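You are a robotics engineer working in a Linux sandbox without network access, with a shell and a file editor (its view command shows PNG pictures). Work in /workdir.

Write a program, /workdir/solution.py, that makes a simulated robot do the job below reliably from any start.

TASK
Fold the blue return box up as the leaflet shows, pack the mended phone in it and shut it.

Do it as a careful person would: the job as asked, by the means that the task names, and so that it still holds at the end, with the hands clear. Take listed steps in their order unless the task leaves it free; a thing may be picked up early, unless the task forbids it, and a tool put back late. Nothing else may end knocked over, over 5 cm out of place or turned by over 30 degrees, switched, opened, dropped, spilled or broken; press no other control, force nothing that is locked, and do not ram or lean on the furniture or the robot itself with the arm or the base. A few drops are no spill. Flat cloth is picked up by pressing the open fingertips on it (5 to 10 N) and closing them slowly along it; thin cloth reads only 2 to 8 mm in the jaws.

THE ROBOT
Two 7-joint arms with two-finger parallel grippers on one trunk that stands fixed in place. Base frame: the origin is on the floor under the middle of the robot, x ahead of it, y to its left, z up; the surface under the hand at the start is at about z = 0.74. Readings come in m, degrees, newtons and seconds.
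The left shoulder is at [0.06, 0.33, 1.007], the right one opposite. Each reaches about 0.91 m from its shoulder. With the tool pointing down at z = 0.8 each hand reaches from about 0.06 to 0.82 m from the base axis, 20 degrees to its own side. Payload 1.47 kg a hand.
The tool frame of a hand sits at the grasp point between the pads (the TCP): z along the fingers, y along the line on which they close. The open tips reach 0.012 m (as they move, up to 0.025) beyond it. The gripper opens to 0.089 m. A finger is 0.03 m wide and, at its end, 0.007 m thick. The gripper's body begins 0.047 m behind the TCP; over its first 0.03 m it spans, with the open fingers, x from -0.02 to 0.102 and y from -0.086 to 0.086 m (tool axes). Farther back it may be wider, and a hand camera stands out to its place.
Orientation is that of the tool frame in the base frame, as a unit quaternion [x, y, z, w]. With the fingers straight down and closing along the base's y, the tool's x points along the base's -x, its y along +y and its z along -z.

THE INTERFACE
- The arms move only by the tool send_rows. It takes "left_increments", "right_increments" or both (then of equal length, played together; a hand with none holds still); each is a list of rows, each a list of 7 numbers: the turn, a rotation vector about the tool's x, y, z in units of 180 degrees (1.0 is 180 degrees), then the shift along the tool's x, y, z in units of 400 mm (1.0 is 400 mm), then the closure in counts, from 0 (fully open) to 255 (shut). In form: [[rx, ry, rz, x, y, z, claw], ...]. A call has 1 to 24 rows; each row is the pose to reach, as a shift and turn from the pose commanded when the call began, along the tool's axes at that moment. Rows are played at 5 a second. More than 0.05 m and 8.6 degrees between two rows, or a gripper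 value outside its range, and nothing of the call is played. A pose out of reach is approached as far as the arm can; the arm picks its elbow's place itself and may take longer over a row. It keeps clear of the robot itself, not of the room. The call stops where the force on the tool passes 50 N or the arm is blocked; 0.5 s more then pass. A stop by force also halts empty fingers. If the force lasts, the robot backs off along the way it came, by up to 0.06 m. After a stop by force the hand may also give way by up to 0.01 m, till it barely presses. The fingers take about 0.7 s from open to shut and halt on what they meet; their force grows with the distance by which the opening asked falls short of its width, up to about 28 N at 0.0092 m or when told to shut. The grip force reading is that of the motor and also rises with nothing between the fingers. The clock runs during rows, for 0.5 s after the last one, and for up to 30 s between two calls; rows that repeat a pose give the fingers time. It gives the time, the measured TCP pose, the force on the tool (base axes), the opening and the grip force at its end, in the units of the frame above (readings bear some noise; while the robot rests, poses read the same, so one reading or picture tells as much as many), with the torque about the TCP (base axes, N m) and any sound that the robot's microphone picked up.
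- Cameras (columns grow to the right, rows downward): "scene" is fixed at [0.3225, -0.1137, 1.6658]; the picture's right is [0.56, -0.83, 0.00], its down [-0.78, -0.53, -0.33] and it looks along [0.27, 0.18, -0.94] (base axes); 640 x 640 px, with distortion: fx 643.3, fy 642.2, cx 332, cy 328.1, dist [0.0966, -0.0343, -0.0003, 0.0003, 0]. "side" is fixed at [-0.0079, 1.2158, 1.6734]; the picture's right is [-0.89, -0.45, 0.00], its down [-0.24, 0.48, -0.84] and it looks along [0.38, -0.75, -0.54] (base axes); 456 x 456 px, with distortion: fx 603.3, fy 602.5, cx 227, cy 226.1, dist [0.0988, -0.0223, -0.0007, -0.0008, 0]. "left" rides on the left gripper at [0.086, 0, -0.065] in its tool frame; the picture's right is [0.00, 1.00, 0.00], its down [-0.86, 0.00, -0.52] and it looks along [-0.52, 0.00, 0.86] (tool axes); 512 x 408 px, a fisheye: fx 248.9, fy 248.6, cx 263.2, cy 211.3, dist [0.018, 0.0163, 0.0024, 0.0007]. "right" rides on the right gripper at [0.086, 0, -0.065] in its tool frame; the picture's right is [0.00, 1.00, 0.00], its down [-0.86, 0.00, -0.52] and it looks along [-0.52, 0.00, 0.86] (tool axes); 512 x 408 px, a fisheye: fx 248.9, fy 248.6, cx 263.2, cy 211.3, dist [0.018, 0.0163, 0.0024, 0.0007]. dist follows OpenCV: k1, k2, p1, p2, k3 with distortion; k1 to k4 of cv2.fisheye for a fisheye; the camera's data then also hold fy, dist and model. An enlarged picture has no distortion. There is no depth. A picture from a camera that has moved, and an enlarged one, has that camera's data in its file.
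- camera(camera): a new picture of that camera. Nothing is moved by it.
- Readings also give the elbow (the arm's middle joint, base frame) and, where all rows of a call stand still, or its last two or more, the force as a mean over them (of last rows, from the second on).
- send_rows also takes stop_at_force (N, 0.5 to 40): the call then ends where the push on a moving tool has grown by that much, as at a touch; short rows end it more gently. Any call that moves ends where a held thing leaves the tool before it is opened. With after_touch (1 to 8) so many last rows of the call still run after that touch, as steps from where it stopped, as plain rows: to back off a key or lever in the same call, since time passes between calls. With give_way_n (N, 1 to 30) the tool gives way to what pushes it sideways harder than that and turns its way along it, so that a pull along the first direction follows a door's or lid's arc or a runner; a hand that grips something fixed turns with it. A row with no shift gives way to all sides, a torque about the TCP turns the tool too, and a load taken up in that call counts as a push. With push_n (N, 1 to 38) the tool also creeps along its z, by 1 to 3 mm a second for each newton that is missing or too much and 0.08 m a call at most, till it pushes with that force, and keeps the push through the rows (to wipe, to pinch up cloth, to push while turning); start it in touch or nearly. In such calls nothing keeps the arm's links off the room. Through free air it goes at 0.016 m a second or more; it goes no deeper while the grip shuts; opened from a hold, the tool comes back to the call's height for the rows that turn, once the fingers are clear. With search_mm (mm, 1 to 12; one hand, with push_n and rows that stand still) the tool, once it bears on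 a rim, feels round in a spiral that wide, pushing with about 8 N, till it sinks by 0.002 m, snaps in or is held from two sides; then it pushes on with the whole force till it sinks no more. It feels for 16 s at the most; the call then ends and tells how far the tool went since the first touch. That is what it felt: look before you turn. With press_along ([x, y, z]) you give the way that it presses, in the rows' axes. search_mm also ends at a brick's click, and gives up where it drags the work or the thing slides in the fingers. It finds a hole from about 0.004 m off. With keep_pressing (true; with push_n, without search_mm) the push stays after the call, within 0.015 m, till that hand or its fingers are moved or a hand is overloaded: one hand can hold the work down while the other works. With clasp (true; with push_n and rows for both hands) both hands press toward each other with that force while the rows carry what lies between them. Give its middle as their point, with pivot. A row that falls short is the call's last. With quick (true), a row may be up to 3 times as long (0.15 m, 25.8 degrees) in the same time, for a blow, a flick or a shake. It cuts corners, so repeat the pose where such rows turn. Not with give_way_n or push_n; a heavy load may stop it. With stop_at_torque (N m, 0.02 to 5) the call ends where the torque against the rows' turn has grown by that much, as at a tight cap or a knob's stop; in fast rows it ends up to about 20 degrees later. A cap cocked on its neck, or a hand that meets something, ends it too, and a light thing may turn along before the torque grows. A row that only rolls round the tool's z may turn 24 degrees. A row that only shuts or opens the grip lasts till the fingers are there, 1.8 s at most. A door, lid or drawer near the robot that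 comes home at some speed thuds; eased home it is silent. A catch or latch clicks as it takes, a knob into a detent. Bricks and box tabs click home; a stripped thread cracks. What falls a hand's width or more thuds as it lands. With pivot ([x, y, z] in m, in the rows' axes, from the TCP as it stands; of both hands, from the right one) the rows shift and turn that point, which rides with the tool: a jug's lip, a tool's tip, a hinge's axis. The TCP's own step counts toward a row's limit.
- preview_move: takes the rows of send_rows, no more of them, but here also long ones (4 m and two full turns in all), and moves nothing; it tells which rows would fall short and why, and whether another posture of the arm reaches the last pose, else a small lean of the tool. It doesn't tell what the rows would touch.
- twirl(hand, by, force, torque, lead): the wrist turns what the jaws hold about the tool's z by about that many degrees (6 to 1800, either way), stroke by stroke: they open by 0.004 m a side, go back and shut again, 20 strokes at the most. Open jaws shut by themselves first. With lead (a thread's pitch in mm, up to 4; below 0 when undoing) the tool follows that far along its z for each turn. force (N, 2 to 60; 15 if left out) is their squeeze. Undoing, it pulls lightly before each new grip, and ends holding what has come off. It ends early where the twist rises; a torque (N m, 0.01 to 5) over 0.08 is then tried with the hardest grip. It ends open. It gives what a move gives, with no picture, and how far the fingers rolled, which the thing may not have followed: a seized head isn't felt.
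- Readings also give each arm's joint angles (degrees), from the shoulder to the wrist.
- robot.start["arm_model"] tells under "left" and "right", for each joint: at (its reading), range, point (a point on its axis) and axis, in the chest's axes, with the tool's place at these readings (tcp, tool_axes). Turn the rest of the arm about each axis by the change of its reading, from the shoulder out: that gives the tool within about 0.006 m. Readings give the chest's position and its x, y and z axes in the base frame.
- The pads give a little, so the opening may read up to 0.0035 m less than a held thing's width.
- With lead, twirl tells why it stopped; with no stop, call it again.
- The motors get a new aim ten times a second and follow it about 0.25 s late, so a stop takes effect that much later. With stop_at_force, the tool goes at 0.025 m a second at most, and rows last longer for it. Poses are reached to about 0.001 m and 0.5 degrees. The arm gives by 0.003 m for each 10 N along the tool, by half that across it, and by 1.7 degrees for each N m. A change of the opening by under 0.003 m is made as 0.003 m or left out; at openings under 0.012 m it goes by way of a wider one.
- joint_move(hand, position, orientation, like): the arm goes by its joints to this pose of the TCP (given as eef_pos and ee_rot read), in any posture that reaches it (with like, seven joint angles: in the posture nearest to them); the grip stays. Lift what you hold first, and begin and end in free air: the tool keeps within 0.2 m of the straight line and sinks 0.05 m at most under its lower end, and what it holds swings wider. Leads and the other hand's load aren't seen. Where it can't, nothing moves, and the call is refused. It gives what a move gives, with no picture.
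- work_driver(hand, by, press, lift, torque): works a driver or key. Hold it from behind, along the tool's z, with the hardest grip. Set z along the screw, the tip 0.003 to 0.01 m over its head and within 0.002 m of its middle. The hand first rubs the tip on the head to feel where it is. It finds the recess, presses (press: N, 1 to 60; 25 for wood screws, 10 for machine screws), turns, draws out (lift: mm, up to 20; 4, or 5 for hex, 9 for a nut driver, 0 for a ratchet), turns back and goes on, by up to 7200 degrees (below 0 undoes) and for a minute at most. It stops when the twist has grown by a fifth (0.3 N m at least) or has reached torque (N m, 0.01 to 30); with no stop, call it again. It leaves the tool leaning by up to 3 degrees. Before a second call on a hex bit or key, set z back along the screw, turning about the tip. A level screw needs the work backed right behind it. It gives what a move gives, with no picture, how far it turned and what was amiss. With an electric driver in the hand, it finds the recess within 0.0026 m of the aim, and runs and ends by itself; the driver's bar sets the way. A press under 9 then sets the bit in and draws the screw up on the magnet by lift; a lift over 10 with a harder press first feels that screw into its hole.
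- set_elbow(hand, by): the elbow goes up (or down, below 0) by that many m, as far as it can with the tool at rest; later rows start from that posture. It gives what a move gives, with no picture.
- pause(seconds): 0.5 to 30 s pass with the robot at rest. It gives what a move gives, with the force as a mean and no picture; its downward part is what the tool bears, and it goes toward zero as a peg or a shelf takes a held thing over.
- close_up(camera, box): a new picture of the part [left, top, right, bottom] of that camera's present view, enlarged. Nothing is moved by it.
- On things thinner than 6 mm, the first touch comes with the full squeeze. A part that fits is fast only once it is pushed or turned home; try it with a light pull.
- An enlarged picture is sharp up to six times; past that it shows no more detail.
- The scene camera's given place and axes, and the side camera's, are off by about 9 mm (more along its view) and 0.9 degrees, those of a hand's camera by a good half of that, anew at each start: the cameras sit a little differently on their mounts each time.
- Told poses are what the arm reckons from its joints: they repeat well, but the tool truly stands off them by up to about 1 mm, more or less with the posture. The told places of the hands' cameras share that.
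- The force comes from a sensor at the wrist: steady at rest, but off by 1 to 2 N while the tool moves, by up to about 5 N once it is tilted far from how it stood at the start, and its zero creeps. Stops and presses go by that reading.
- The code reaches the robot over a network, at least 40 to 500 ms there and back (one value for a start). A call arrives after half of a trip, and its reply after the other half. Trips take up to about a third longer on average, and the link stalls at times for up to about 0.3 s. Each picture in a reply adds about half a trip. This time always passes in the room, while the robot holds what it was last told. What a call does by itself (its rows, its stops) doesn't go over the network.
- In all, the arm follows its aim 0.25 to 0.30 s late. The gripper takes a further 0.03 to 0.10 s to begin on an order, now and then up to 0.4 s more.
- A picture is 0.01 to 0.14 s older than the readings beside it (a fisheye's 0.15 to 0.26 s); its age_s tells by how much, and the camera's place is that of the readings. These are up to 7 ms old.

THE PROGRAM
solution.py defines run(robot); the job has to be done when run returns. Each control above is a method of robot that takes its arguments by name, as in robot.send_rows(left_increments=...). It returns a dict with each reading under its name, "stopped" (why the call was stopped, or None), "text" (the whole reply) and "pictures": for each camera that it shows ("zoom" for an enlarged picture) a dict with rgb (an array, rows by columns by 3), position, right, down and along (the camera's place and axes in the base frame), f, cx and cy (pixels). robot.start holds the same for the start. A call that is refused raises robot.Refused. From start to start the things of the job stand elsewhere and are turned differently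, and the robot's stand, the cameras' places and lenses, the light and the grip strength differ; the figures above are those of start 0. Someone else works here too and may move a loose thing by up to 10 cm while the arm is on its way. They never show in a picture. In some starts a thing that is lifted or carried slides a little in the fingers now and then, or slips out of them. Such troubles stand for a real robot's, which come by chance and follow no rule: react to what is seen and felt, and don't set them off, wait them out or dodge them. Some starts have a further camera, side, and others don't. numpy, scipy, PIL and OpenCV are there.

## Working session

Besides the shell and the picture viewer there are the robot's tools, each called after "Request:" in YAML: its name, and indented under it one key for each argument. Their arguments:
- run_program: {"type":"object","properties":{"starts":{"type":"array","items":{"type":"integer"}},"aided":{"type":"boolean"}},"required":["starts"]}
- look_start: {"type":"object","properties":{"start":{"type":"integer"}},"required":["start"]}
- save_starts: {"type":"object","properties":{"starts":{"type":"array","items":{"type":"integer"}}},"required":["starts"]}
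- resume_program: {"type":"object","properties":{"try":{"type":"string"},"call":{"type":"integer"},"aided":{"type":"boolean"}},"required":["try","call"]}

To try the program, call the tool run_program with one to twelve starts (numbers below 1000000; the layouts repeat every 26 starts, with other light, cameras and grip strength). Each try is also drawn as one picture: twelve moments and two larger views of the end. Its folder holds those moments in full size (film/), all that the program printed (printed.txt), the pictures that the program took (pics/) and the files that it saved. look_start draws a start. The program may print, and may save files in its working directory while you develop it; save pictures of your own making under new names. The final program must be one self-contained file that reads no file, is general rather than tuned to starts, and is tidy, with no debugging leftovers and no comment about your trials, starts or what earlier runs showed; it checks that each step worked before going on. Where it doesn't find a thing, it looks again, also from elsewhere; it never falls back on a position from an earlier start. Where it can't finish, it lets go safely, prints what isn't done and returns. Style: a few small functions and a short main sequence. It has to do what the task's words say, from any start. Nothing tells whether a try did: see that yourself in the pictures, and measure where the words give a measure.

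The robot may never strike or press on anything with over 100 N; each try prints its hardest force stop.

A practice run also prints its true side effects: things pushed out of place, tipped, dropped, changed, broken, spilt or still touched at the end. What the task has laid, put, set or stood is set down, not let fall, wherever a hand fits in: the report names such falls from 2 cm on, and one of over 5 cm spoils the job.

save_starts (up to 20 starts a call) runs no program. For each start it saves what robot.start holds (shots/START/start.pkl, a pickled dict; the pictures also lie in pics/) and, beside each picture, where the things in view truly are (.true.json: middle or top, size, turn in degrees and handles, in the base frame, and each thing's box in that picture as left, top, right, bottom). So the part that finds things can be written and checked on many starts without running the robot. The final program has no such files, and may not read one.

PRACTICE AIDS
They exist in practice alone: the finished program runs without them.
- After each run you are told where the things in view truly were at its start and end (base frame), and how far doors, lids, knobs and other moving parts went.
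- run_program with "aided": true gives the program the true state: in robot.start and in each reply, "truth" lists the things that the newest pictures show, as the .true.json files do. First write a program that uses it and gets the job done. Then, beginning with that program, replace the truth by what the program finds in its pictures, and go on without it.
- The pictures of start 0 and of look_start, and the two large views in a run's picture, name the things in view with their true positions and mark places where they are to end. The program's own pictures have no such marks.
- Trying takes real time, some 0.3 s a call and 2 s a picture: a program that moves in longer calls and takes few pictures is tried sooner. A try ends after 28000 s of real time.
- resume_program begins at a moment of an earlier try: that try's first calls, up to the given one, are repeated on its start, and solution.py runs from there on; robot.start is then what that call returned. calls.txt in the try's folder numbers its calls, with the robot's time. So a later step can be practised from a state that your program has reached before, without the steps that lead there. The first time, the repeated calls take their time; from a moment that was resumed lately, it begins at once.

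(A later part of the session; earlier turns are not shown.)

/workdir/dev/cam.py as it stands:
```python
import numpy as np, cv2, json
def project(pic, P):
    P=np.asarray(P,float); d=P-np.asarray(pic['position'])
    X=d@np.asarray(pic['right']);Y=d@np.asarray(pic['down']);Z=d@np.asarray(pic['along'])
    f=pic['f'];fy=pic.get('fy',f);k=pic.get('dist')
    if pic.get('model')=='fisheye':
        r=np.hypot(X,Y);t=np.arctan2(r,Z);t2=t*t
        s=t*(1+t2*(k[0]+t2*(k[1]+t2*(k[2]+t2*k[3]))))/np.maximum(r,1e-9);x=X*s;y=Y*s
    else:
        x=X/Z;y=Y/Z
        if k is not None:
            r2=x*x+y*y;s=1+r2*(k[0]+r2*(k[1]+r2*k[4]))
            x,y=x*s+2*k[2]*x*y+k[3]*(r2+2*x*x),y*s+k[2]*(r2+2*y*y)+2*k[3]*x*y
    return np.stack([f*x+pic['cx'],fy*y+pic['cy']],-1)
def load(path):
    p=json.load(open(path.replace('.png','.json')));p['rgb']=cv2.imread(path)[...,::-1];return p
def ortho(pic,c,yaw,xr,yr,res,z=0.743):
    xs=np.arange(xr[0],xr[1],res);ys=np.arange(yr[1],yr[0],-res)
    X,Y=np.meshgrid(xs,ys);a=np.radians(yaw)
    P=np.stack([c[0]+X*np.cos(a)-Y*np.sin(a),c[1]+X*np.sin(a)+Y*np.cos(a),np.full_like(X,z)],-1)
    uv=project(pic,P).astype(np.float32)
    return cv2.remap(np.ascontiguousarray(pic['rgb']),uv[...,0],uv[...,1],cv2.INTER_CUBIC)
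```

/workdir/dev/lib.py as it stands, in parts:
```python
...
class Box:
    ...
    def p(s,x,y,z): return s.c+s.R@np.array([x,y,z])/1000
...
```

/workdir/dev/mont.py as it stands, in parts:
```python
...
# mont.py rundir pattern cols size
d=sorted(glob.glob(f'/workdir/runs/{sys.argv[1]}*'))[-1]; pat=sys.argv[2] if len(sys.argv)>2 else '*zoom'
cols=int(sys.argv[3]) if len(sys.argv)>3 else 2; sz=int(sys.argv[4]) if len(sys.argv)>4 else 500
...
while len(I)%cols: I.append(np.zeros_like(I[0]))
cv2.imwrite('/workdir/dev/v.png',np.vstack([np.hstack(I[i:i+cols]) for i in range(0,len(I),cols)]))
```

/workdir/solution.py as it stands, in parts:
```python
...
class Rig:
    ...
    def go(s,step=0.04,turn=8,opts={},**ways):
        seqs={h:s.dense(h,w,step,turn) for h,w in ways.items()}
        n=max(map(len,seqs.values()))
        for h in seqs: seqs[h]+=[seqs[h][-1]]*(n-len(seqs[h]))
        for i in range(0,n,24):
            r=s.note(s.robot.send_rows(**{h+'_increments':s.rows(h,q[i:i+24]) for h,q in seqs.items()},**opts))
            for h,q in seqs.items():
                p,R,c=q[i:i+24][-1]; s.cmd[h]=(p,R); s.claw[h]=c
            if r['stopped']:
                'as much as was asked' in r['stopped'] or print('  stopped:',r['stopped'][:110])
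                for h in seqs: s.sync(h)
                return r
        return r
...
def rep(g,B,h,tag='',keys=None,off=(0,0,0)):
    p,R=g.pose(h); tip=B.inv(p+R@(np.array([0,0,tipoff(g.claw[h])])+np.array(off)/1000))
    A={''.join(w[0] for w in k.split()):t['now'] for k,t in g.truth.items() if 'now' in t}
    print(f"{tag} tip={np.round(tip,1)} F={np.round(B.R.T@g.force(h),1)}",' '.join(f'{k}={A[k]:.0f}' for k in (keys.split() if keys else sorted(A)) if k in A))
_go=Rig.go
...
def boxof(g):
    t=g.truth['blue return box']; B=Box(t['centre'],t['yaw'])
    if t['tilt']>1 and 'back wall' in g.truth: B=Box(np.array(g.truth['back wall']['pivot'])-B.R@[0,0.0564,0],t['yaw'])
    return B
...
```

```bash
cd /workdir; cat > dev/film.py <<'EOF'
import sys,glob,cv2,numpy as np
d=sorted(glob.glob(f'/workdir/runs/{sys.argv[1]}*'))[-1]
F=sorted(glob.glob(d+'/film/*.png')); idx=eval(sys.argv[2]) if len(sys.argv)>2 else range(len(F))
I=[]
for k in idx:
    i=cv2.imread(F[k]); i=i[:,120:520] if i.shape[1]==640 and i.shape[0]==400 else cv2.resize(i,(400,400)); i=i.copy(); cv2.putText(i,F[k].split('/')[-1][:-4],(4,16),0,0.5,(0,0,255),1); I.append(i)
c=min(4,len(I))
while len(I)%c: I.append(np.zeros_like(I[0]))
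cv2.imwrite('/workdir/dev/v.png',np.vstack([np.hstack(I[i:i+c]) for i in range(0,len(I),c)]))
EOF
python3 dev/film.py 021 '[5,7,10,11]'
```

```text
(no output)
```

View /workdir/dev/v.png

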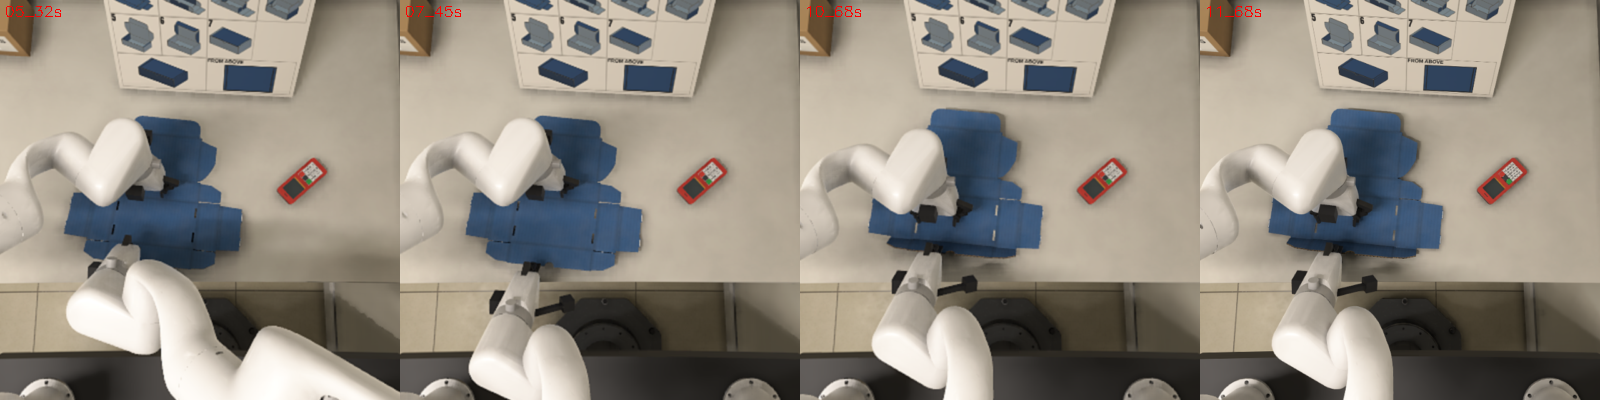

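```bash
cd /workdir; cat dev/room.py; python3 - <<'EOF'
import json
for s in range(26):
    t=json.load(open(f'shots/{s}/pics/000_scene.true.json'))['things']
    b=[x for x in t if x['name']=='blue return box']; p=[x for x in t if x['name']=='mended phone']
    c=json.load(open(f'shots/{s}/pics/000_scene.json'))
    print(s,b and (b[0]['centre'][:2],b[0]['yaw']),p and (p[0]['centre'][:2],p[0]['yaw']),[round(v,2) for v in c['position']],round(c['f']))
EOF
```

```text
import sys; sys.path.insert(0,'dev')
from cam import *
import pickle
I=[]
for i in range(26):
    s=pickle.load(open(f'shots/{i}/start.pkl','rb'))
    p=s['pictures']['scene']
    o=ortho(p,(0,0),-90,(-.6,.8),(0,1.15),0.005,z=0.74)[...,::-1].copy()
    for y in (-.6,-.3,0,.3): cv2.line(o,(int((-y+.6)/.005),0),(int((-y+.6)/.005),229),(0,255,255) if y else (0,255,0),1)
    for x in (.3,.6,.9): cv2.line(o,(0,int((1.15-x)/.005)),(279,int((1.15-x)/.005)),(0,255,255),1)
    cv2.putText(o,str(i),(4,20),0,0.7,(0,0,255),2); I.append(o[:230,:280])
    if s['left_ee_rot']!=[0,1,0,0] or s['right_ee_rot']!=[0,1,0,0]: print(i,s['left_ee_rot'],s['right_ee_rot'])
while len(I)%6: I.append(np.zeros_like(I[0]))
cv2.imwrite('dev/v.png',np.vstack([np.hstack(I[i:i+6]) for i in range(0,len(I),6)]))
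0 ([0.636, 0.031], 55.0) ([0.594, -0.205], 69.0) [0.32, -0.11, 1.67] 643
1 ([0.574, 0.024], -54.0) ([0.724, -0.212], -66.0) [0.5, -0.29, 1.64] 726
2 ([0.541, 0.148], -156.0) ([0.435, -0.172], 141.0) [0.23, 0.05, 1.69] 734
3 ([0.583, 0.0], -69.0) ([0.668, -0.271], 66.0) [0.47, -0.08, 1.77] 671
4 ([0.599, 0.082], 142.0) ([0.625, -0.248], 25.0) [0.29, 0.08, 1.63] 762
5 ([0.392, -0.018], -40.0) ([0.392, -0.277], -53.0) [0.23, -0.15, 1.7] 748
6 ([0.458, 0.104], -96.0) ([0.56, -0.242], 41.0) [0.37, -0.02, 1.71] 648
7 ([0.566, 0.154], -55.0) ([0.623, -0.199], -36.0) [0.42, -0.21, 1.68] 625
8 ([0.581, 0.078], 7.0) ([0.489, -0.203], -126.0) [0.42, -0.12, 1.74] 536
9 ([0.54, 0.083], 2.0) ([0.6, -0.204], -167.0) [0.43, -0.11, 1.7] 724
10 ([0.491, 0.125], -66.0) ([0.527, -0.16], 145.0) [0.29, 0.07, 1.69] 651
11 ([0.45, 0.001], -8.0) ([0.445, -0.247], -170.0) [0.49, -0.09, 1.69] 692
12 ([0.511, -0.035], -45.0) ([0.466, -0.258], 35.0) [0.41, -0.04, 1.73] 674
13 ([0.531, 0.088], -44.0) ([0.633, -0.233], 131.0) [0.36, -0.18, 1.7] 653
14 ([0.588, 0.087], -111.0) ([0.635, -0.26], 120.0) [0.49, 0.03, 1.73] 567
15 ([0.684, 0.02], 62.0) ([0.673, -0.272], 119.0) [0.56, 0.25, 1.7] 700
16 ([0.511, -0.057], -39.0) ([0.599, -0.307], -75.0) [0.27, -0.13, 1.66] 780
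17 ([0.548, 0.087], -11.0) ([0.434, -0.169], -131.0) [0.37, -0.05, 1.73] 543
18 ([0.489, -0.018], 134.0) ([0.581, -0.238], 122.0) [0.3, 0.06, 1.71] 712
19 ([0.439, -0.015], -131.0) ([0.414, -0.251], -118.0) [0.13, -0.22, 2.03] 872
20 ([0.543, 0.037], -41.0) ([0.661, -0.206], -165.0) [0.7, 0.03, 1.69] 710
21 ([0.535, -0.018], -117.0) ([0.637, -0.375], 88.0) [0.4, -0.34, 1.67] 641
22 ([0.564, 0.123], 18.0) ([0.773, -0.12], 179.0) [0.47, 0.04, 1.73] 705
23 ([0.554, 0.025], -71.0) ([0.696, -0.209], -135.0) [0.38, -0.17, 1.71] 763
24 ([0.528, 0.017], -8.0) ([0.418, -0.157], 157.0) [0.21, -0.08, 1.71] 599
25 ([0.57, -0.019], -18.0) ([0.674, -0.218], 122.0) [0.41, -0.13, 1.67] 746
```

```bash
cd /workdir; python3 dev/room.py
```

```text
2 [-0.001, 1.0, 0.0, 0.0] [0.0, 1.0, 0.0, 0.0]
3 [0.0, 1.0, 0.001, -0.001] [0.0, 1.0, 0.0, 0.0]
4 [0.0, 1.0, 0.0, 0.0] [0.001, 1.0, 0.001, 0.001]
5 [0.0, 1.0, 0.0, 0.0] [-0.001, 1.0, -0.001, 0.0]
6 [0.0, 1.0, 0.0, 0.0] [0.001, 1.0, 0.0, 0.0]
7 [-0.001, 1.0, 0.0, 0.0] [0.0, 1.0, 0.0, 0.0]
8 [0.0, 1.0, 0.0, 0.0] [0.001, 1.0, 0.0, 0.001]
9 [-0.001, 1.0, -0.001, 0.0] [0.0, 1.0, 0.0, 0.0]
10 [0.0, 1.0, 0.0, -0.001] [0.0, 1.0, 0.0, 0.0]
12 [-0.001, 1.0, 0.0, 0.0] [0.0, 1.0, 0.0, 0.001]
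13 [0.0, 1.0, 0.001, -0.001] [-0.001, 1.0, 0.0, 0.0]
14 [0.0, 1.0, 0.0, 0.0] [0.0, 1.0, 0.0, 0.001]
15 [0.0, 1.0, 0.0, 0.0] [-0.001, 1.0, 0.0, 0.001]
18 [0.0, 1.0, 0.001, -0.001] [-0.002, 1.0, -0.001, -0.003]
19 [0.001, 1.0, 0.0, 0.001] [0.0, 1.0, 0.0, 0.0]
20 [0.0, 1.0, 0.0, 0.0] [-0.001, 1.0, 0.0, 0.0]
21 [0.0, 1.0, 0.0, 0.0] [0.0, 1.0, -0.001, 0.001]
22 [0.0, 1.0, 0.0, 0.001] [0.0, 1.0, 0.0, 0.0]
25 [-0.002, 1.0, -0.001, 0.0] [0.001, 1.0, 0.0, 0.0]
```

View /workdir/dev/v.png

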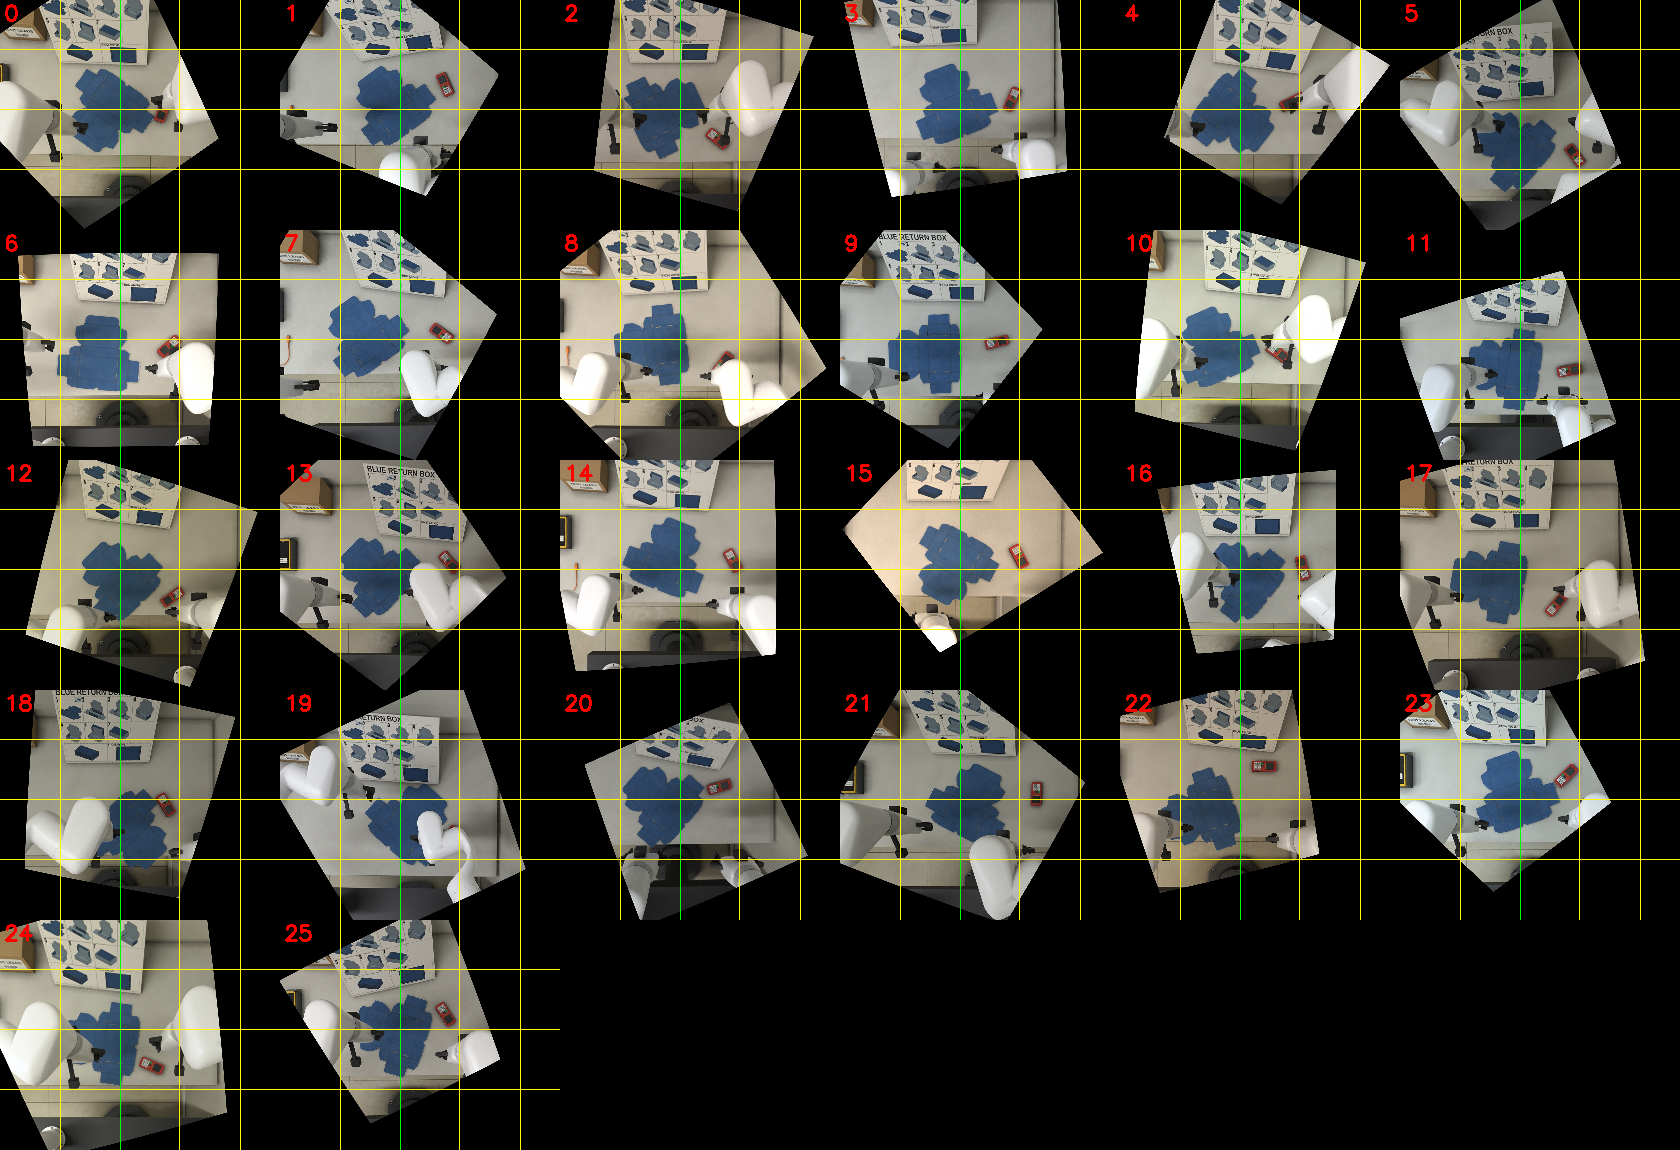

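```bash
cd /workdir; mkdir -p src; cat > src/a_rig.py <<'EOF'
import cv2
import numpy as np
from scipy.spatial.transform import Rotation

TABLE = 740.0                      # all lengths are in mm, all angles in degrees
UP = np.array([0.0, 0.0, 1.0])
SIDE = {'left': 1, 'right': -1}
OTHER = {'left': 'right', 'right': 'left'}
WIDE = 88.8


class Trouble(Exception):
    """A step did not work and cannot be made good."""


def sin(a):
    return np.sin(np.radians(a))


def cos(a):
    return np.cos(np.radians(a))


def wrap(a, period=360):
    return (a + period / 2) % period - period / 2


def turn(axis, angle):
    return Rotation.from_rotvec(np.asarray(axis, float) * np.radians(angle)).as_matrix()


def pointing_down(heading):
    """Tool axes with the fingers down and the hand camera toward this heading."""
    return turn(UP, heading) @ np.diag([1.0, -1.0, -1.0])


def reach(width):
    """How far the fingertips stand beyond the TCP at this opening."""
    return np.interp(width, [0, 10, 20, 40, 60, 75, WIDE], [24.6, 25.1, 25.2, 24.1, 20.9, 16.8, 12.1])


def tips_at(point, axes, width):
    """The pose (TCP, axes, opening) with the middle of the fingertips at this point."""
    return np.asarray(point, float) - axes[:, 2] * reach(width), axes, width


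class Rig:
    """The two arms, driven by absolute poses."""

    def __init__(self, robot):
        self.robot, self.aim = robot, {}
        self.note(robot.start)
        for hand in SIDE:
            self.aim[hand] = (*self.pose(hand), self.width(hand) * (self.width(hand) > 2))

    def note(self, reply):
        self.read = reply
        return reply

    def pose(self, hand):
        return 1000 * np.array(self.read[hand + '_eef_pos']), Rotation.from_quat(self.read[hand + '_ee_rot']).as_matrix()

    def width(self, hand):
        return 1000 * self.read[hand + '_gripper_width']

    def force(self, hand):
        return np.array(self.read[hand + '_ft_force'])

    def tips(self, hand):
        point, axes = self.pose(hand)
        return point + axes[:, 2] * reach(self.width(hand))

    def settle(self, hand):
        self.aim[hand] = (*self.pose(hand), self.aim[hand][2])

    def steps(self, hand, way, step, swing):
        out, (p0, r0, w0) = [], self.aim[hand]
        for p, r, w in way:
            spin = Rotation.from_matrix(r0.T @ r).as_rotvec()
            n = int(max(np.linalg.norm(p - p0) / step, np.degrees(np.linalg.norm(spin)) / swing, abs(w - w0) / 25)) + 1
            out += [(p0 + (p - p0) * k, r0 @ Rotation.from_rotvec(spin * k).as_matrix(), w0 + (w - w0) * k)
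                    for k in np.arange(1, n + 1) / n]
            p0, r0, w0 = p, r, w
        return out

    def rows(self, hand, poses):
        p0, r0, _ = self.aim[hand]
        return [[*(Rotation.from_matrix(r0.T @ r).as_rotvec() / np.pi).tolist(), *(r0.T @ (p - p0) / 400).tolist(),
                 float(np.clip(255 * (1 - w / WIDE), 0, 255))] for p, r, w in poses]

    def move(self, ways, step=35, swing=8, **options):
        """Run each hand through its poses; gives the reason if the move was stopped."""
        runs = {hand: self.steps(hand, way, step, swing) for hand, way in ways.items()}
        count = max(map(len, runs.values()))
        runs = {hand: run + run[-1:] * (count - len(run)) for hand, run in runs.items()}
        for first in range(0, count, 24):
            part = {hand: run[first:first + 24] for hand, run in runs.items()}
            if 'push_n' in options:
                options['press_along'] = (self.aim[next(iter(ways))][1].T @ -UP).tolist()
            self.note(self.robot.send_rows(**{h + '_increments': self.rows(h, p) for h, p in part.items()}, **options))
            for hand in part:
                self.aim[hand] = part[hand][-1]
                if self.read['stopped'] or 'push_n' in options:
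                    self.settle(hand)
            if self.read['stopped']:
                break
        return self.read['stopped']

    def go(self, hand, *way, **options):
        return self.move({hand: way}, **options)

    def shifted(self, hand, by, width=None):
        point, axes, opening = self.aim[hand]
        return point + by, axes, opening if width is None else width

    def press(self, hand, force, depth=25):
        """Go straight down till the fingertips touch, then keep pressing."""
        self.go(hand, self.shifted(hand, -UP * depth), step=4, stop_at_force=3)
        self.go(hand, *[self.aim[hand]] * 5, push_n=force, keep_pressing=True)

    def rise(self, hand, by):
        goal = self.shifted(hand, UP * by)
        if self.go(hand, goal, step=20):
            self.go(hand, goal, step=20)

    def heading(self, hand):
        """Where the hand camera points, counted along the wrist's free range."""
        axes = self.aim[hand][1]
        upright = Rotation.align_vectors([-UP], [axes[:, 2]])[0].apply(axes[:, 0])
        middle = -60 * SIDE[hand]
        return middle + wrap(np.degrees(np.arctan2(upright[1], upright[0])) - middle)

    def swing(self, hand, point, heading, width):
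        """Poses that take the fingertips to a point while the wrist turns to a heading."""
        start, begin = self.aim[hand][0], self.heading(hand)
        goal = tips_at(point, pointing_down(heading), width)[0]
        n = int(abs(heading - begin) / 45) + 1
        return [(start + (goal - start) * k, pointing_down(begin + (heading - begin) * k), width)
                for k in np.arange(1, n + 1) / n]


class Box:
    """The box's frame: the middle of its floor on the table, x along its length, y toward the lid."""

    def __init__(self, x, y, yaw):
        self.centre, self.yaw, self.axes = np.array([x, y, TABLE]), yaw, turn(UP, yaw)

    def at(self, points):
        return self.centre + np.asarray(points, float) @ self.axes.T

    def local(self, points):
        return (np.asarray(points, float) - self.centre) @ self.axes


class Lane:
    """One hand's view of a box that lies about square to the robot.

    s runs from the box's middle out to the hand's own side, v away from the robot and z up."""

    def __init__(self, box, hand, v=0):
        self.box, self.hand, self.v = box, hand, v
        self.skew = wrap(box.yaw, 90)
        self.ahead = turn(UP, self.skew)[:, 0]
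        self.out = SIDE[hand] * turn(UP, self.skew)[:, 1]

    def pose(self, s, z, lean=0, width=0, pad=0, v=None, pitch=0):
        """Fingertips at (s, z), the tool leaning outward; pad +1 or -1 puts the outer or inner pad there."""
        axes = turn(np.cross(self.ahead, UP), pitch) @ turn(np.cross(UP, self.out), lean) @ pointing_down(180 + self.skew)
        across = axes[:, 1] * SIDE[self.hand]
        point = self.box.centre + self.out * s + self.ahead * (self.v if v is None else v) + UP * z
        return tips_at(point - across * pad * width / 2, axes, width)

    def where(self, rig, pad=0):
        """(s, z) of the fingertips as measured."""
        point = rig.tips(self.hand) + rig.pose(self.hand)[1][:, 1] * SIDE[self.hand] * pad * rig.width(self.hand) / 2
        return (point - self.box.centre) @ self.out, point[2] - TABLE
EOF
cat > src/z_dev.py <<'EOF'


# ---- dev helpers
np.set_printoptions(suppress=True, precision=1, linewidth=160)
TRUTH = {}
_note = Rig.note
def _noted(self, reply):
    for t in reply.get('truth', []) or []:
        TRUTH[t['name'].replace('blue return box ', '')] = t
    if reply.get('stopped') and 'as much as was asked' not in reply['stopped']:
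        print('  STOP', reply['stopped'][:100])
    if reply.get('sound') or reply.get('sounds'): print('  SOUND', reply.get('sound') or reply.get('sounds'))
    return _note(self, reply)
Rig.note = _noted
def true_box():
    t = TRUTH['blue return box']; b = Box(t['centre'][0] * 1000, t['centre'][1] * 1000, t['yaw'])
    if t['tilt'] > 1 and 'back wall' in TRUTH:
        p = np.array(TRUTH['back wall']['pivot']) * 1000 - b.axes @ [0, 56.4, 0]; b = Box(p[0], p[1], t['yaw'])
    return b
def angles(keys=None):
    A = {''.join(w[0] for w in k.split()): t['now'] for k, t in TRUTH.items() if 'now' in t}
    return ' '.join(f'{k}={A[k]:.0f}' for k in (keys.split() if keys else sorted(A)) if k in A)
def log(rig, tag, lane=None, keys=None, pad=0):
    t = TRUTH.get('blue return box'); s = f"{rig.read['time']:.0f}s {tag}"
    if lane:
        f = rig.force(lane.hand); a, z = lane.where(rig, pad)
        s += f" s={a:.1f} z={z:.1f} w={rig.width(lane.hand):.0f} F=({f @ lane.out:.1f},{f @ lane.ahead:.1f},{f[2]:.1f})"
    if t: s += f" [{t['centre'][0] * 1000:.0f},{t['centre'][1] * 1000:.0f},{t['yaw']:.0f},t{t['tilt']}]"
    print(s, angles(keys))
def _project(pic, P):
    d = np.asarray(P, float) / 1000 - pic['position']; X, Y, Z = d @ pic['right'], d @ pic['down'], d @ pic['along']
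    if pic.get('model') == 'fisheye':
        r = np.hypot(X, Y); s = np.arctan2(r, Z) / max(r, 1e-9)
    else: s = 1 / Z
    return pic['f'] * X * s + pic['cx'], pic['f'] * Y * s + pic['cy']
def snap(rig, cam, P, half=60):
    pic = rig.robot.camera(camera=cam)['pictures'][cam]; H, W = pic['rgb'].shape[:2]
    u, v = _project(pic, P); u = np.clip(u, half, W - half); v = np.clip(v, half, H - half)
    rig.robot.close_up(camera=cam, box=[int(u - half), int(v - half), int(u + half), int(v + half)])
EOF
cat > dev/p1.py <<'EOF'


def drag(rig, hand, box, grip, goal, pivot=None):
    """Slide and turn the box to the goal with two fingertips pressed on it."""
    by = wrap(goal.yaw - box.yaw); rest = -180 * SIDE[hand]
    begin = rest if by * SIDE[hand] > 0 else rest - by
    rig.go(hand, *rig.swing(hand, box.at((*grip, 120)), begin, 80))
    rig.go(hand, tips_at(box.at((*grip, 14)), pointing_down(begin), 80), step=25)
    rig.press(hand, 12)
    z = rig.tips(hand)[2] - TABLE
    way = rig.swing(hand, goal.at((*grip, z)), begin + by, 80)
    rig.go(hand, *way, step=15, swing=6, push_n=12)
    rig.rise(hand, 60)

def catch_edge(rig, lane, edge, force):
    h = lane.hand; P = lambda s, z: lane.pose(s, z, 9, 30, 1)
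    rig.go(h, P(edge + 8, 40), P(edge + 8, 10), step=25); rig.go(h, *[rig.aim[h]] * 2); zero = rig.force(h)
    rig.go(h, P(edge + 8, -6), step=3, stop_at_force=2)
    s, z = edge - 3, lane.where(rig, 1)[1]
    for _ in range(10):
        rig.go(h, *[P(s, z)] * 3, step=4)
        f = rig.force(h) - zero; n = f @ lane.out
        if n > force - 1 + 0.5 * max(f[2], 0): break
        s -= np.clip((force - n) * 0.7, 1, 3.5); z += np.clip((f[2] - 0.5) * 0.4, -0.3, 1)
    return s, z

def run(robot):
    rig = Rig(robot); K = 'fw bw l tf'
    for h in SIDE: print([j['range'] for j in robot.start['arm_model'][h]['joints']] if 'joints' in robot.start['arm_model'][h] else str(robot.start['arm_model'][h])[:300])
    box = true_box()
    drag(rig, 'left', box, (0, 45), Box(490, 40, 0)); log(rig, 'dragged', None, K)
    box = true_box(); L, R = Lane(box, 'left', 32), Lane(box, 'right', 32)
    rig.move({'left': rig.swing('left', box.at((32, 90, 70)), -180, 0), 'right': [R.pose(135, 90, 9, 30, 1)]})
    rig.go('left', L.pose(85, 14, 15), step=25); rig.press('left', 25); log(rig, 'hold', L, K)
    s, z = catch_edge(rig, R, 104.5, 6); log(rig, 'caught', R, K, 1)
    rig.go('right', *[R.pose(s - 160 * (1 - cos(a)) - a * 0.03, z + 160 * sin(a), 9 + a * 0.6, 30, 1) for a in range(2, 47, 2)], step=8); log(rig, 'lifted', R, K, 1)
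    rig.go('right', R.pose(125, 110, 35, 30, 1), R.pose(135, 40, 35), R.pose(125, 7, 35), step=15); log(rig, 'free', R, K)
    rig.go('right', R.pose(95, 7, 35), step=8); log(rig, 'prop', R, K)
    rig.rise('left', 30); log(rig, 'left up', R, K)
    rig.go('left', L.pose(10, 45, 25), L.pose(10, 25, 25), step=20)
    rig.go('left', *[rig.aim['left']] * 8, push_n=15); rig.go('left', *[rig.aim['left']] * 5, push_n=30, keep_pressing=True); log(rig, 'hold', L, K); log(rig, 'prop', R, K)
    for s, z in ((92, 18), (82, 26), (70, 32), (58, 34), (46, 32), (36, 26), (29, 18), (26, 13), (25, 10)):
        rig.go('right', R.pose(s, z, 35), step=4); log(rig, 'push', R, K)
    rig.go('right', *[rig.aim['right']] * 5, push_n=25, keep_pressing=True); log(rig, 'press', R, K)
    rig.go('left', L.pose(25, 60, 25), L.pose(200, 90, 30), L.pose(290, 70, 30), L.pose(280, 8, 30)); log(rig, 'behind', L, K)
    for a, r, lean in ((2, 190, 35), (15, 188, 35), (30, 186, 35), (45, 184, 35), (60, 182, 35), (75, 180, 35), (90, 175, 35), (100, 150, 35), (110, 135, 30), (120, 130, 25), (128, 130, 20), (135, 130, 15)):
        rig.go('left', L.pose(56.4 + r * cos(a) + 8 * sin(a), 1.5 + r * sin(a), lean), step=12); log(rig, f'lid {a}', L, K)
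    snap(rig, 'side', box.at((0, 0, 60)), 110)
    rig.go('left', L.pose(60, 190, 25), L.pose(190, 220, 20), step=25); log(rig, 'off', L, K)
    rig.go('right', R.pose(40, 35, 35), R.pose(65, 45, 35), R.pose(110, 70, 20), R.pose(150, 150, 0), step=15); log(rig, 'off', R, K)
EOF
cat > mk.sh <<'EOF'
#!/bin/sh
cd /workdir; cat src/[a-y]_*.py src/z_dev.py "$@" > solution.py; python3 -m py_compile solution.py
EOF
chmod +x mk.sh; ./mk.sh dev/p1.py; python3 -c "
import pickle; s=pickle.load(open('shots/6/start.pkl','rb')); print(str(s['arm_model']['left'])[:1200]); print([k for k in s])"
```

```text
{'at': [-80.4, 38.21, 104.47, 113.37, -37.44, 80.19, -144.76], 'range': [[-175.0, 175.0], [-116.0, 118.0], [-175.0, 175.0], [-3.0, 181.0], [-175.0, 175.0], [-95.0, 178.0], [-175.0, 175.0]], 'point': [[0.06, 0.33, 0.0], [0.06, 0.33, 0.0], [0.0902, 0.5087, 0.2302], [0.1386, 0.4901, 0.2383], [0.4502, 0.328, 0.2409], [0.4502, 0.328, 0.2409], [0.5123, 0.2842, 0.1439]], 'axis': [[0.0, 0.0, -1.0], [-0.986, 0.1668, 0.0], [-0.1032, -0.6099, -0.7857], [0.3734, 0.7084, -0.599], [-0.8054, 0.5679, 0.1697], [0.5763, 0.8172, 0.0002], [-0.0006, 0.0001, 1.0]], 'slides': [False, False, False, False, False, False, False], 'tcp': [0.5124, 0.2842, -0.0059], 'tool_axes': [[-1.0, -0.0008, -0.0006], [-0.0008, 1.0, -0.0001], [0.0006, -0.0001, -1.0]]}
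['stopped', 'text', 'time', 'left_eef_pos', 'left_ee_rot', 'left_ft_force', 'left_torque', 'left_gripper_width', 'left_finger_force', 'left_joint angles', 'left_elbow', 'right_eef_pos', 'right_ee_rot', 'right_ft_force', 'right_torque', 'right_gripper_width', 'right_finger_force', 'right_joint angles', 'right_elbow', 'chest position', 'chest axes', 'pictures', 'arm_model']
```

```bash
cd /workdir; sed -i '/arm_model/d' dev/p1.py; ./mk.sh dev/p1.py
```

```text
(no output)
```

Request:
run_program:
  starts: [6]
  aided: true

```text
start 6: the program ran to its end; ended at 99 s after 58 calls; force stops 1, the hardest at 50 N; side effects: none; picture: runs/022_start6/film.png
truly, at the start (base frame, m): blue return box middle [0.458, 0.104, 0.741], turned -96.0 degrees; mended phone middle [0.56, -0.242, 0.748], turned 41.0 degrees; blue return box inside top [0.462, 0.104, 0.743], turned -96.0 degrees; blue return box left inner wall middle [0.475, 0.28, 0.741], turned to 0.0 degrees (shut 90.0, open 0.0); blue return box left wall top middle [0.473, 0.253, 0.741], turned to 0.0 degrees (shut 90.0, open 0.0); blue return box left outer wall middle [0.47, 0.226, 0.741], turned to 0.0 degrees (shut 90.0, open 0.0); blue return box left back ear middle [0.548, 0.215, 0.741], turned to 0.0 degrees (shut 90.0, open 0.0); blue return box right inner wall middle [0.44, -0.072, 0.741], turned to 0.0 degrees (shut 90.0, open 0.0); blue return box left front ear middle [0.391, 0.231, 0.741], turned to -0.0 degrees (shut 90.0, open 0.0); blue return box left lid wing middle [0.629, 0.192, 0.741], turned to 0.0 degrees (shut 90.0, open 0.0); blue return box right wall top middle [0.443, -0.045, 0.741], turned to 0.0 degrees (shut 90.0, open 0.0); blue return box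 right outer wall middle [0.445, -0.018, 0.741], turned to 0.0 degrees (shut 90.0, open 0.0); blue return box back wall middle [0.538, 0.096, 0.741], turned to -0.0 degrees (shut 90.0, open 0.0); blue return box right front ear middle [0.367, -0.007, 0.741], turned to -0.0 degrees (shut 90.0, open 0.0); blue return box right back ear middle [0.525, -0.022, 0.741], turned to 0.0 degrees (shut 90.0, open 0.0); blue return box front wall middle [0.378, 0.112, 0.741], turned to 0.0 degrees (shut 90.0, open 0.0)
truly, at the end (base frame, m): blue return box middle [0.459, 0.1, 0.742], turned -94.0 degrees; mended phone middle [0.56, -0.242, 0.748], turned 41.0 degrees; blue return box inside top [0.463, 0.1, 0.743], turned -94.0 degrees; blue return box right wall top middle [0.448, -0.05, 0.742], turned to 0.0 degrees (shut 90.0, open 0.0); blue return box right outer wall middle [0.45, -0.022, 0.742], turned to 0.2 degrees (shut 90.0, open 0.0); blue return box right inner wall middle [0.446, -0.076, 0.742], turned to -0.0 degrees (shut 90.0, open 0.0); blue return box right back ear middle [0.529, -0.025, 0.742], turned to 0.0 degrees (shut 90.0, open 0.0); blue return box right front ear middle [0.371, -0.014, 0.742], turned to 0.0 degrees (shut 90.0, open 0.0); blue return box right lid wing middle [0.612, -0.015, 0.742], turned to 0.1 degrees (shut 90.0, open 0.0); blue return box back wall middle [0.539, 0.094, 0.742], turned to 0.0 degrees (shut 90.0, open 0.0); blue return box left inner wall middle [0.471, 0.276, 0.742], turned to -0.0 degrees (shut 90.0, open 0.0); blue return box left wall top middle [0.469, 0.249, 0.742], turned to -0.0 degrees (shut 90.0, open 0.0); blue return box front wall middle [0.379, 0.106, 0.742], turned to 0.1 degrees (shut 90.0, open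 0.0); blue return box left outer wall middle [0.467, 0.222, 0.742], turned to 0.0 degrees (shut 90.0, open 0.0); blue return box left back ear middle [0.546, 0.214, 0.742], turned to 0.1 degrees (shut 90.0, open 0.0); blue return box lid middle [0.618, 0.089, 0.742], turned to -0.0 degrees (shut 90.0, open 0.0)
truly, parts that move: blue return box left inner wall turns from 90 (shut) to 0 (open) degrees: 0 at the start, 0 to 0 on the way, -0 at the end; blue return box left wall top turns from 90 (shut) to 0 (open) degrees: 0 at the start, 0 to 0 on the way, -0 at the end; blue return box left outer wall turns from 90 (shut) to 0 (open) degrees: 0 at the start, 0 to 0.1 on the way, 0 at the end; blue return box left back ear turns from 90 (shut) to 0 (open) degrees: 0 at the start, 0 to 0.1 on the way, 0.1 at the end; blue return box right inner wall turns from 90 (shut) to 0 (open) degrees: 0 at the start, 0 to 0 on the way, -0 at the end; blue return box left front ear turns from 90 (shut) to 0 (open) degrees: -0 at the start, -0 to -0 on the way, 0 at the end; blue return box left lid wing turns from 90 (shut) to 0 (open) degrees: 0 at the start, 0 to 0 on the way, 0 at the end; blue return box right wall top turns from 90 (shut) to 0 (open) degrees: 0 at the start, 0 to 0 on the way, 0 at the end
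p s=93.0 z=8.2 w=0 F=(0.3,-0.1,-0.5) [456,98,-94,t0] fw=0 bw=0 l=0 tf=-0
52s left up s=93.3 z=8.3 w=0 F=(0.2,-0.2,-0.5) [456,98,-94,t0] fw=0 bw=0 l=0 tf=-0
58s hold s=7.1 z=3.2 w=0 F=(6.2,-7.5,29.0) [457,97,-94,t0] fw=0 bw=0 l=-0 tf=-0
58s prop s=92.9 z=9.1 w=0 F=(0.1,-0.3,-0.5) [457,97,-94,t0] fw=0 bw=0 l=-0 tf=-0
59s push s=89.8 z=20.1 w=0 F=(0.3,0.0,-0.3) [457,97,-94,t0] fw=0 bw=0 l=-0 tf=-0
61s push s=79.5 z=28.6 w=0 F=(0.2,0.4,-0.2) [458,97,-94,t0] fw=0 bw=0 l=-0 tf=-0
62s push s=68.0 z=34.2 w=0 F=(0.4,0.4,-0.8) [458,97,-94,t0] fw=0 bw=0 l=-0 tf=-0
64s push s=56.5 z=36.1 w=0 F=(0.3,0.1,0.0) [458,97,-94,t0] fw=0 bw=0 l=-0 tf=-0
65s push s=44.0 z=33.7 w=0 F=(0.3,0.3,-0.1) [458,97,-94,t0] fw=0 bw=0 l=-0 tf=-0
66s push s=33.9 z=28.5 w=0 F=(0.6,0.4,-0.1) [458,96,-94,t0] fw=0 bw=0 l=-0 tf=-0
68s push s=26.6 z=20.0 w=0 F=(0.5,-0.1,-0.1) [458,96,-94,t0] fw=0 bw=0 l=-0 tf=-0
69s push s=23.8 z=15.2 w=0 F=(0.3,-0.2,-0.3) [458,96,-94,t0] fw=0 bw=0 l=-0 tf=-0
70s push s=22.5 z=12.5 w=0 F=(0.4,0.0,-0.3) [458,96,-94,t0] fw=0 bw=0 l=-0 tf=-0
72s press s=22.3 z=3.4 w=0 F=(11.1,-7.6,27.4) [458,96,-94,t0] fw=0 bw=0 l=-0 tf=-0
  STOP stopped in row 2 (right hand): the force on the tool passed its limit at 50 N (the readings are from
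73s behind s=13.6 z=5.9 w=0 F=(1.4,0.0,0.1) [459,98,-94,t0] fw=0 bw=0 l=-0 tf=-0
77s lid 2 s=244.6 z=7.1 w=0 F=(0.1,-0.1,-0.1) [459,99,-94,t0] fw=0 bw=0 l=-0 tf=-0
79s lid 15 s=238.0 z=48.6 w=0 F=(0.7,-0.1,0.6) [459,99,-94,t0] fw=0 bw=0 l=-0 tf=-0
80s lid 30 s=219.5 z=93.1 w=0 F=(0.6,-0.0,0.3) [459,99,-94,t0] fw=0 bw=0 l=-0 tf=-0
82s lid 45 s=190.0 z=131.2 w=0 F=(0.5,-0.2,0.6) [459,99,-94,t0] fw=0 bw=0 l=-0 tf=-0
83s lid 60 s=152.5 z=158.3 w=0 F=(0.4,-0.0,0.4) [459,99,-94,t0] fw=0 bw=0 l=-0 tf=-0
85s lid 75 s=108.4 z=174.4 w=0 F=(0.5,0.3,0.1) [459,99,-94,t0] fw=0 bw=0 l=-0 tf=-0
86s lid 90 s=62.6 z=175.5 w=0 F=(0.4,0.1,0.2) [459,99,-94,t0] fw=0 bw=0 l=-0 tf=-0
88s lid 100 s=36.2 z=148.6 w=0 F=(0.8,-0.1,0.2) [459,99,-94,t0] fw=0 bw=0 l=-0 tf=-0
89s lid 110 s=15.9 z=128.2 w=0 F=(0.5,-0.0,0.4) [459,99,-94,t0] fw=0 bw=0 l=-0 tf=-0
90s lid 120 s=-3.1 z=114.1 w=0 F=(0.7,-0.1,0.1) [459,99,-94,t0] fw=0 bw=0 l=-0 tf=-0
91s lid 128 s=-18.8 z=103.6 w=0 F=(0.1,0.1,0.5) [459,99,-94,t0] fw=0 bw=0 l=-0 tf=-0
92s lid 135 s=-28.6 z=98.5 w=0 F=(9.4,-2.5,12.5) [460,98,-94,t0] fw=0 bw=0 l=-0 tf=-0
96s off s=189.5 z=219.3 w=0 F=(0.3,-0.2,0.3) [459,100,-94,t0] fw=0 bw=0 l=-0 tf=-0
99s off s=148.9 z=150.4 w=0 F=(-0.6,0.1,-0.3) [459,100,-94,t0] fw=0 bw=0 l=-0 tf=-0
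```

```bash
cd /workdir; head -12 runs/022_start6/printed.txt; head -12 runs/022_start6/calls.txt; python3 dev/film.py 022 '[1,2,3,8]'
```

```text
  STOP stopped in row 3 (left hand): the held thing left the tool; the commanded pose is now the measured o
14s dragged [454,102,-94,t0] fw=0 bw=0 l=0
22s hold s=84.7 z=2.5 w=0 F=(5.4,-7.2,25.1) [454,102,-94,t0] fw=0 bw=0 l=0 tf=-0
40s caught s=70.2 z=4.2 w=30 F=(0.8,0.5,-0.3) [455,101,-95,t0] fw=0 bw=0 l=0 tf=-0
45s lifted s=17.1 z=119.0 w=30 F=(0.4,0.4,-0.5) [455,101,-95,t0] fw=0 bw=0 l=0 tf=-0
  STOP stopped in row 13 (right hand): the arm was blocked (forearm on something outside); the commanded po
48s free s=121.3 z=85.5 w=4 F=(0.9,1.0,-0.7) [456,98,-94,t0] fw=0 bw=0 l=0 tf=-0
51s prop s=93.0 z=8.2 w=0 F=(0.3,-0.1,-0.5) [456,98,-94,t0] fw=0 bw=0 l=0 tf=-0
52s left up s=93.3 z=8.3 w=0 F=(0.2,-0.2,-0.5) [456,98,-94,t0] fw=0 bw=0 l=0 tf=-0
58s hold s=7.1 z=3.2 w=0 F=(6.2,-7.5,29.0) [457,97,-94,t0] fw=0 bw=0 l=-0 tf=-0
58s prop s=92.9 z=9.1 w=0 F=(0.1,-0.3,-0.5) [457,97,-94,t0] fw=0 bw=0 l=-0 tf=-0
59s push s=89.8 z=20.1 w=0 F=(0.3,0.0,-0.3) [457,97,-94,t0] fw=0 bw=0 l=-0 tf=-0
1 2.0 s send_rows
2 3.7 s send_rows
3 5.3 s send_rows
4 7.0 s send_rows
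5 11.8 s send_rows
6 12.9 s send_rows
7 14.0 s send_rows
8 17.0 s send_rows
9 19.0 s send_rows
10 20.7 s send_rows
11 22.4 s send_rows
12 24.1 s send_rows
```

View /workdir/dev/v.png

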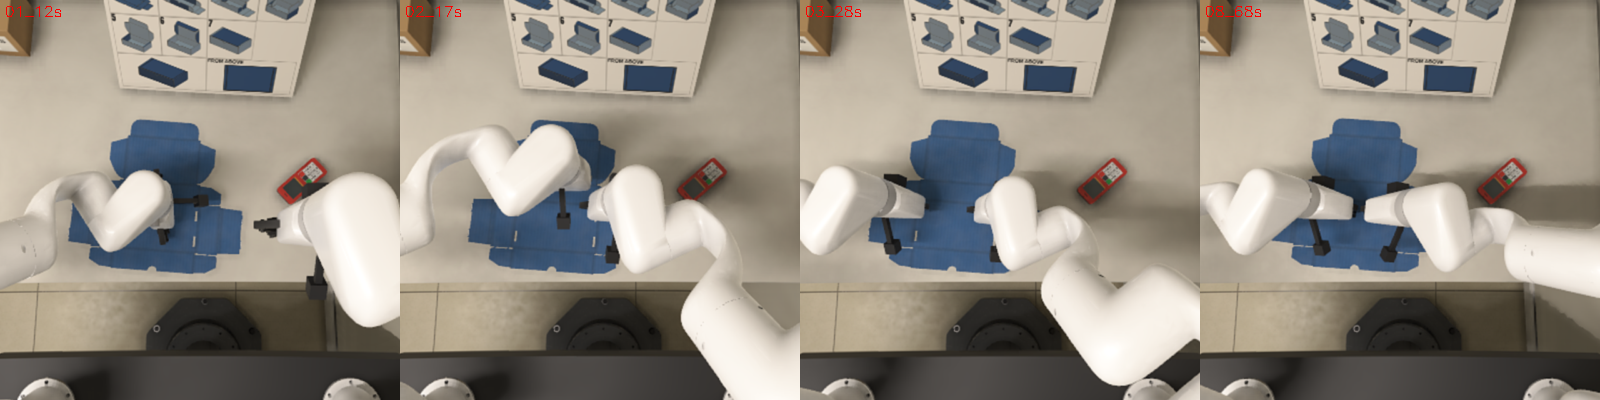

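```bash
cd /workdir; python3 - <<'EOF'
import re
s=open('dev/p1.py').read()
a=s.index('def drag'); b=s.index('def catch_edge')
s=s[:a]+'''def drag(rig, hand, box, grip, goal):
    """Slide and turn the box to the goal with two fingertips pressed on it."""
    by = wrap(goal.yaw - box.yaw); rest = -180 * SIDE[hand]
    begin = rest if by * SIDE[hand] > 0 else rest - by
    rig.go(hand, *rig.swing(hand, box.at((*grip, 120)), begin, 50))
    rig.go(hand, tips_at(box.at((*grip, 14)), pointing_down(begin), 50), step=25)
    rig.press(hand, 10)
    z = rig.tips(hand)[2] - TABLE; mid = np.array([0, 45, 0]); way = []
    for k in np.linspace(0, 1, 12)[1:]:
        now = Box(0, 0, box.yaw + by * k)
        shift = box.at(mid) * (1 - k) + goal.at(mid) * k - now.at(mid)
        way.append(tips_at(now.at((*grip, z)) + shift, pointing_down(begin + by * k), 50))
    rig.go(hand, *way, step=15, swing=6, push_n=10)
    rig.rise(hand, 60)

'''+s[b:]
s=s.replace("drag(rig, 'left', box, (0, 45), Box(490, 40, 0))","drag(rig, 'left', box, (-150, 0), Box(520, 50, 0))")
s=s.replace("Lane(box, 'left', 32), Lane(box, 'right', 32)","Lane(box, 'left', -32), Lane(box, 'right', -32)").replace("box.at((32, 90, 70))","box.at((-32, 90, 70))")
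s=s.replace("    rig.go('left', L.pose(85, 14, 15)","    log(rig, 'ready', R, K); rig.note(robot.set_elbow(hand='right', by=0.1)); log(rig, 'elbow', R, K)\n    rig.go('left', L.pose(85, 14, 15)")
s=s.replace("rig.go('right', R.pose(125, 110, 35, 30, 1), R.pose(135, 40, 35), R.pose(125, 7, 35), step=15)","rig.go('right', R.pose(100, 125, 35, 30, 1), step=15); log(rig, 'away', R, K); rig.note(robot.set_elbow(hand='right', by=0.1)); log(rig, 'elbow', R, K)\n    rig.go('right', R.pose(135, 60, 35), R.pose(125, 7, 35), step=15)")
s=s.replace("rig.go('left', L.pose(25, 60, 25), L.pose(200","rig.go('left', L.pose(15, 15, 25), L.pose(45, 40, 25), step=10); log(rig, 'left off', R, K)\n    rig.go('left', L.pose(200")
s=s.replace("L.pose(10, 45, 25), L.pose(10, 25, 25)","L.pose(15, 45, 27), L.pose(15, 25, 27)")
s=s.replace("((2, 190, 35), (15, 188, 35), (30, 186, 35), (45, 184, 35), (60, 182, 35), (75, 180, 35),","((2, 190, 35), (20, 188, 35), (45, 184, 35), (68, 182, 35),")
open('dev/p1.py','w').write(s)
s=open('src/z_dev.py').read()
s=s.replace('''{f[2]:.1f})"''','''{f[2]:.1f}) el={np.round(np.array(rig.read[lane.hand + '_elbow'])[1:] * 100).astype(int)}"''')
open('src/z_dev.py','w').write(s)
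EOF
./mk.sh dev/p1.py
```

```text
(no output)
```

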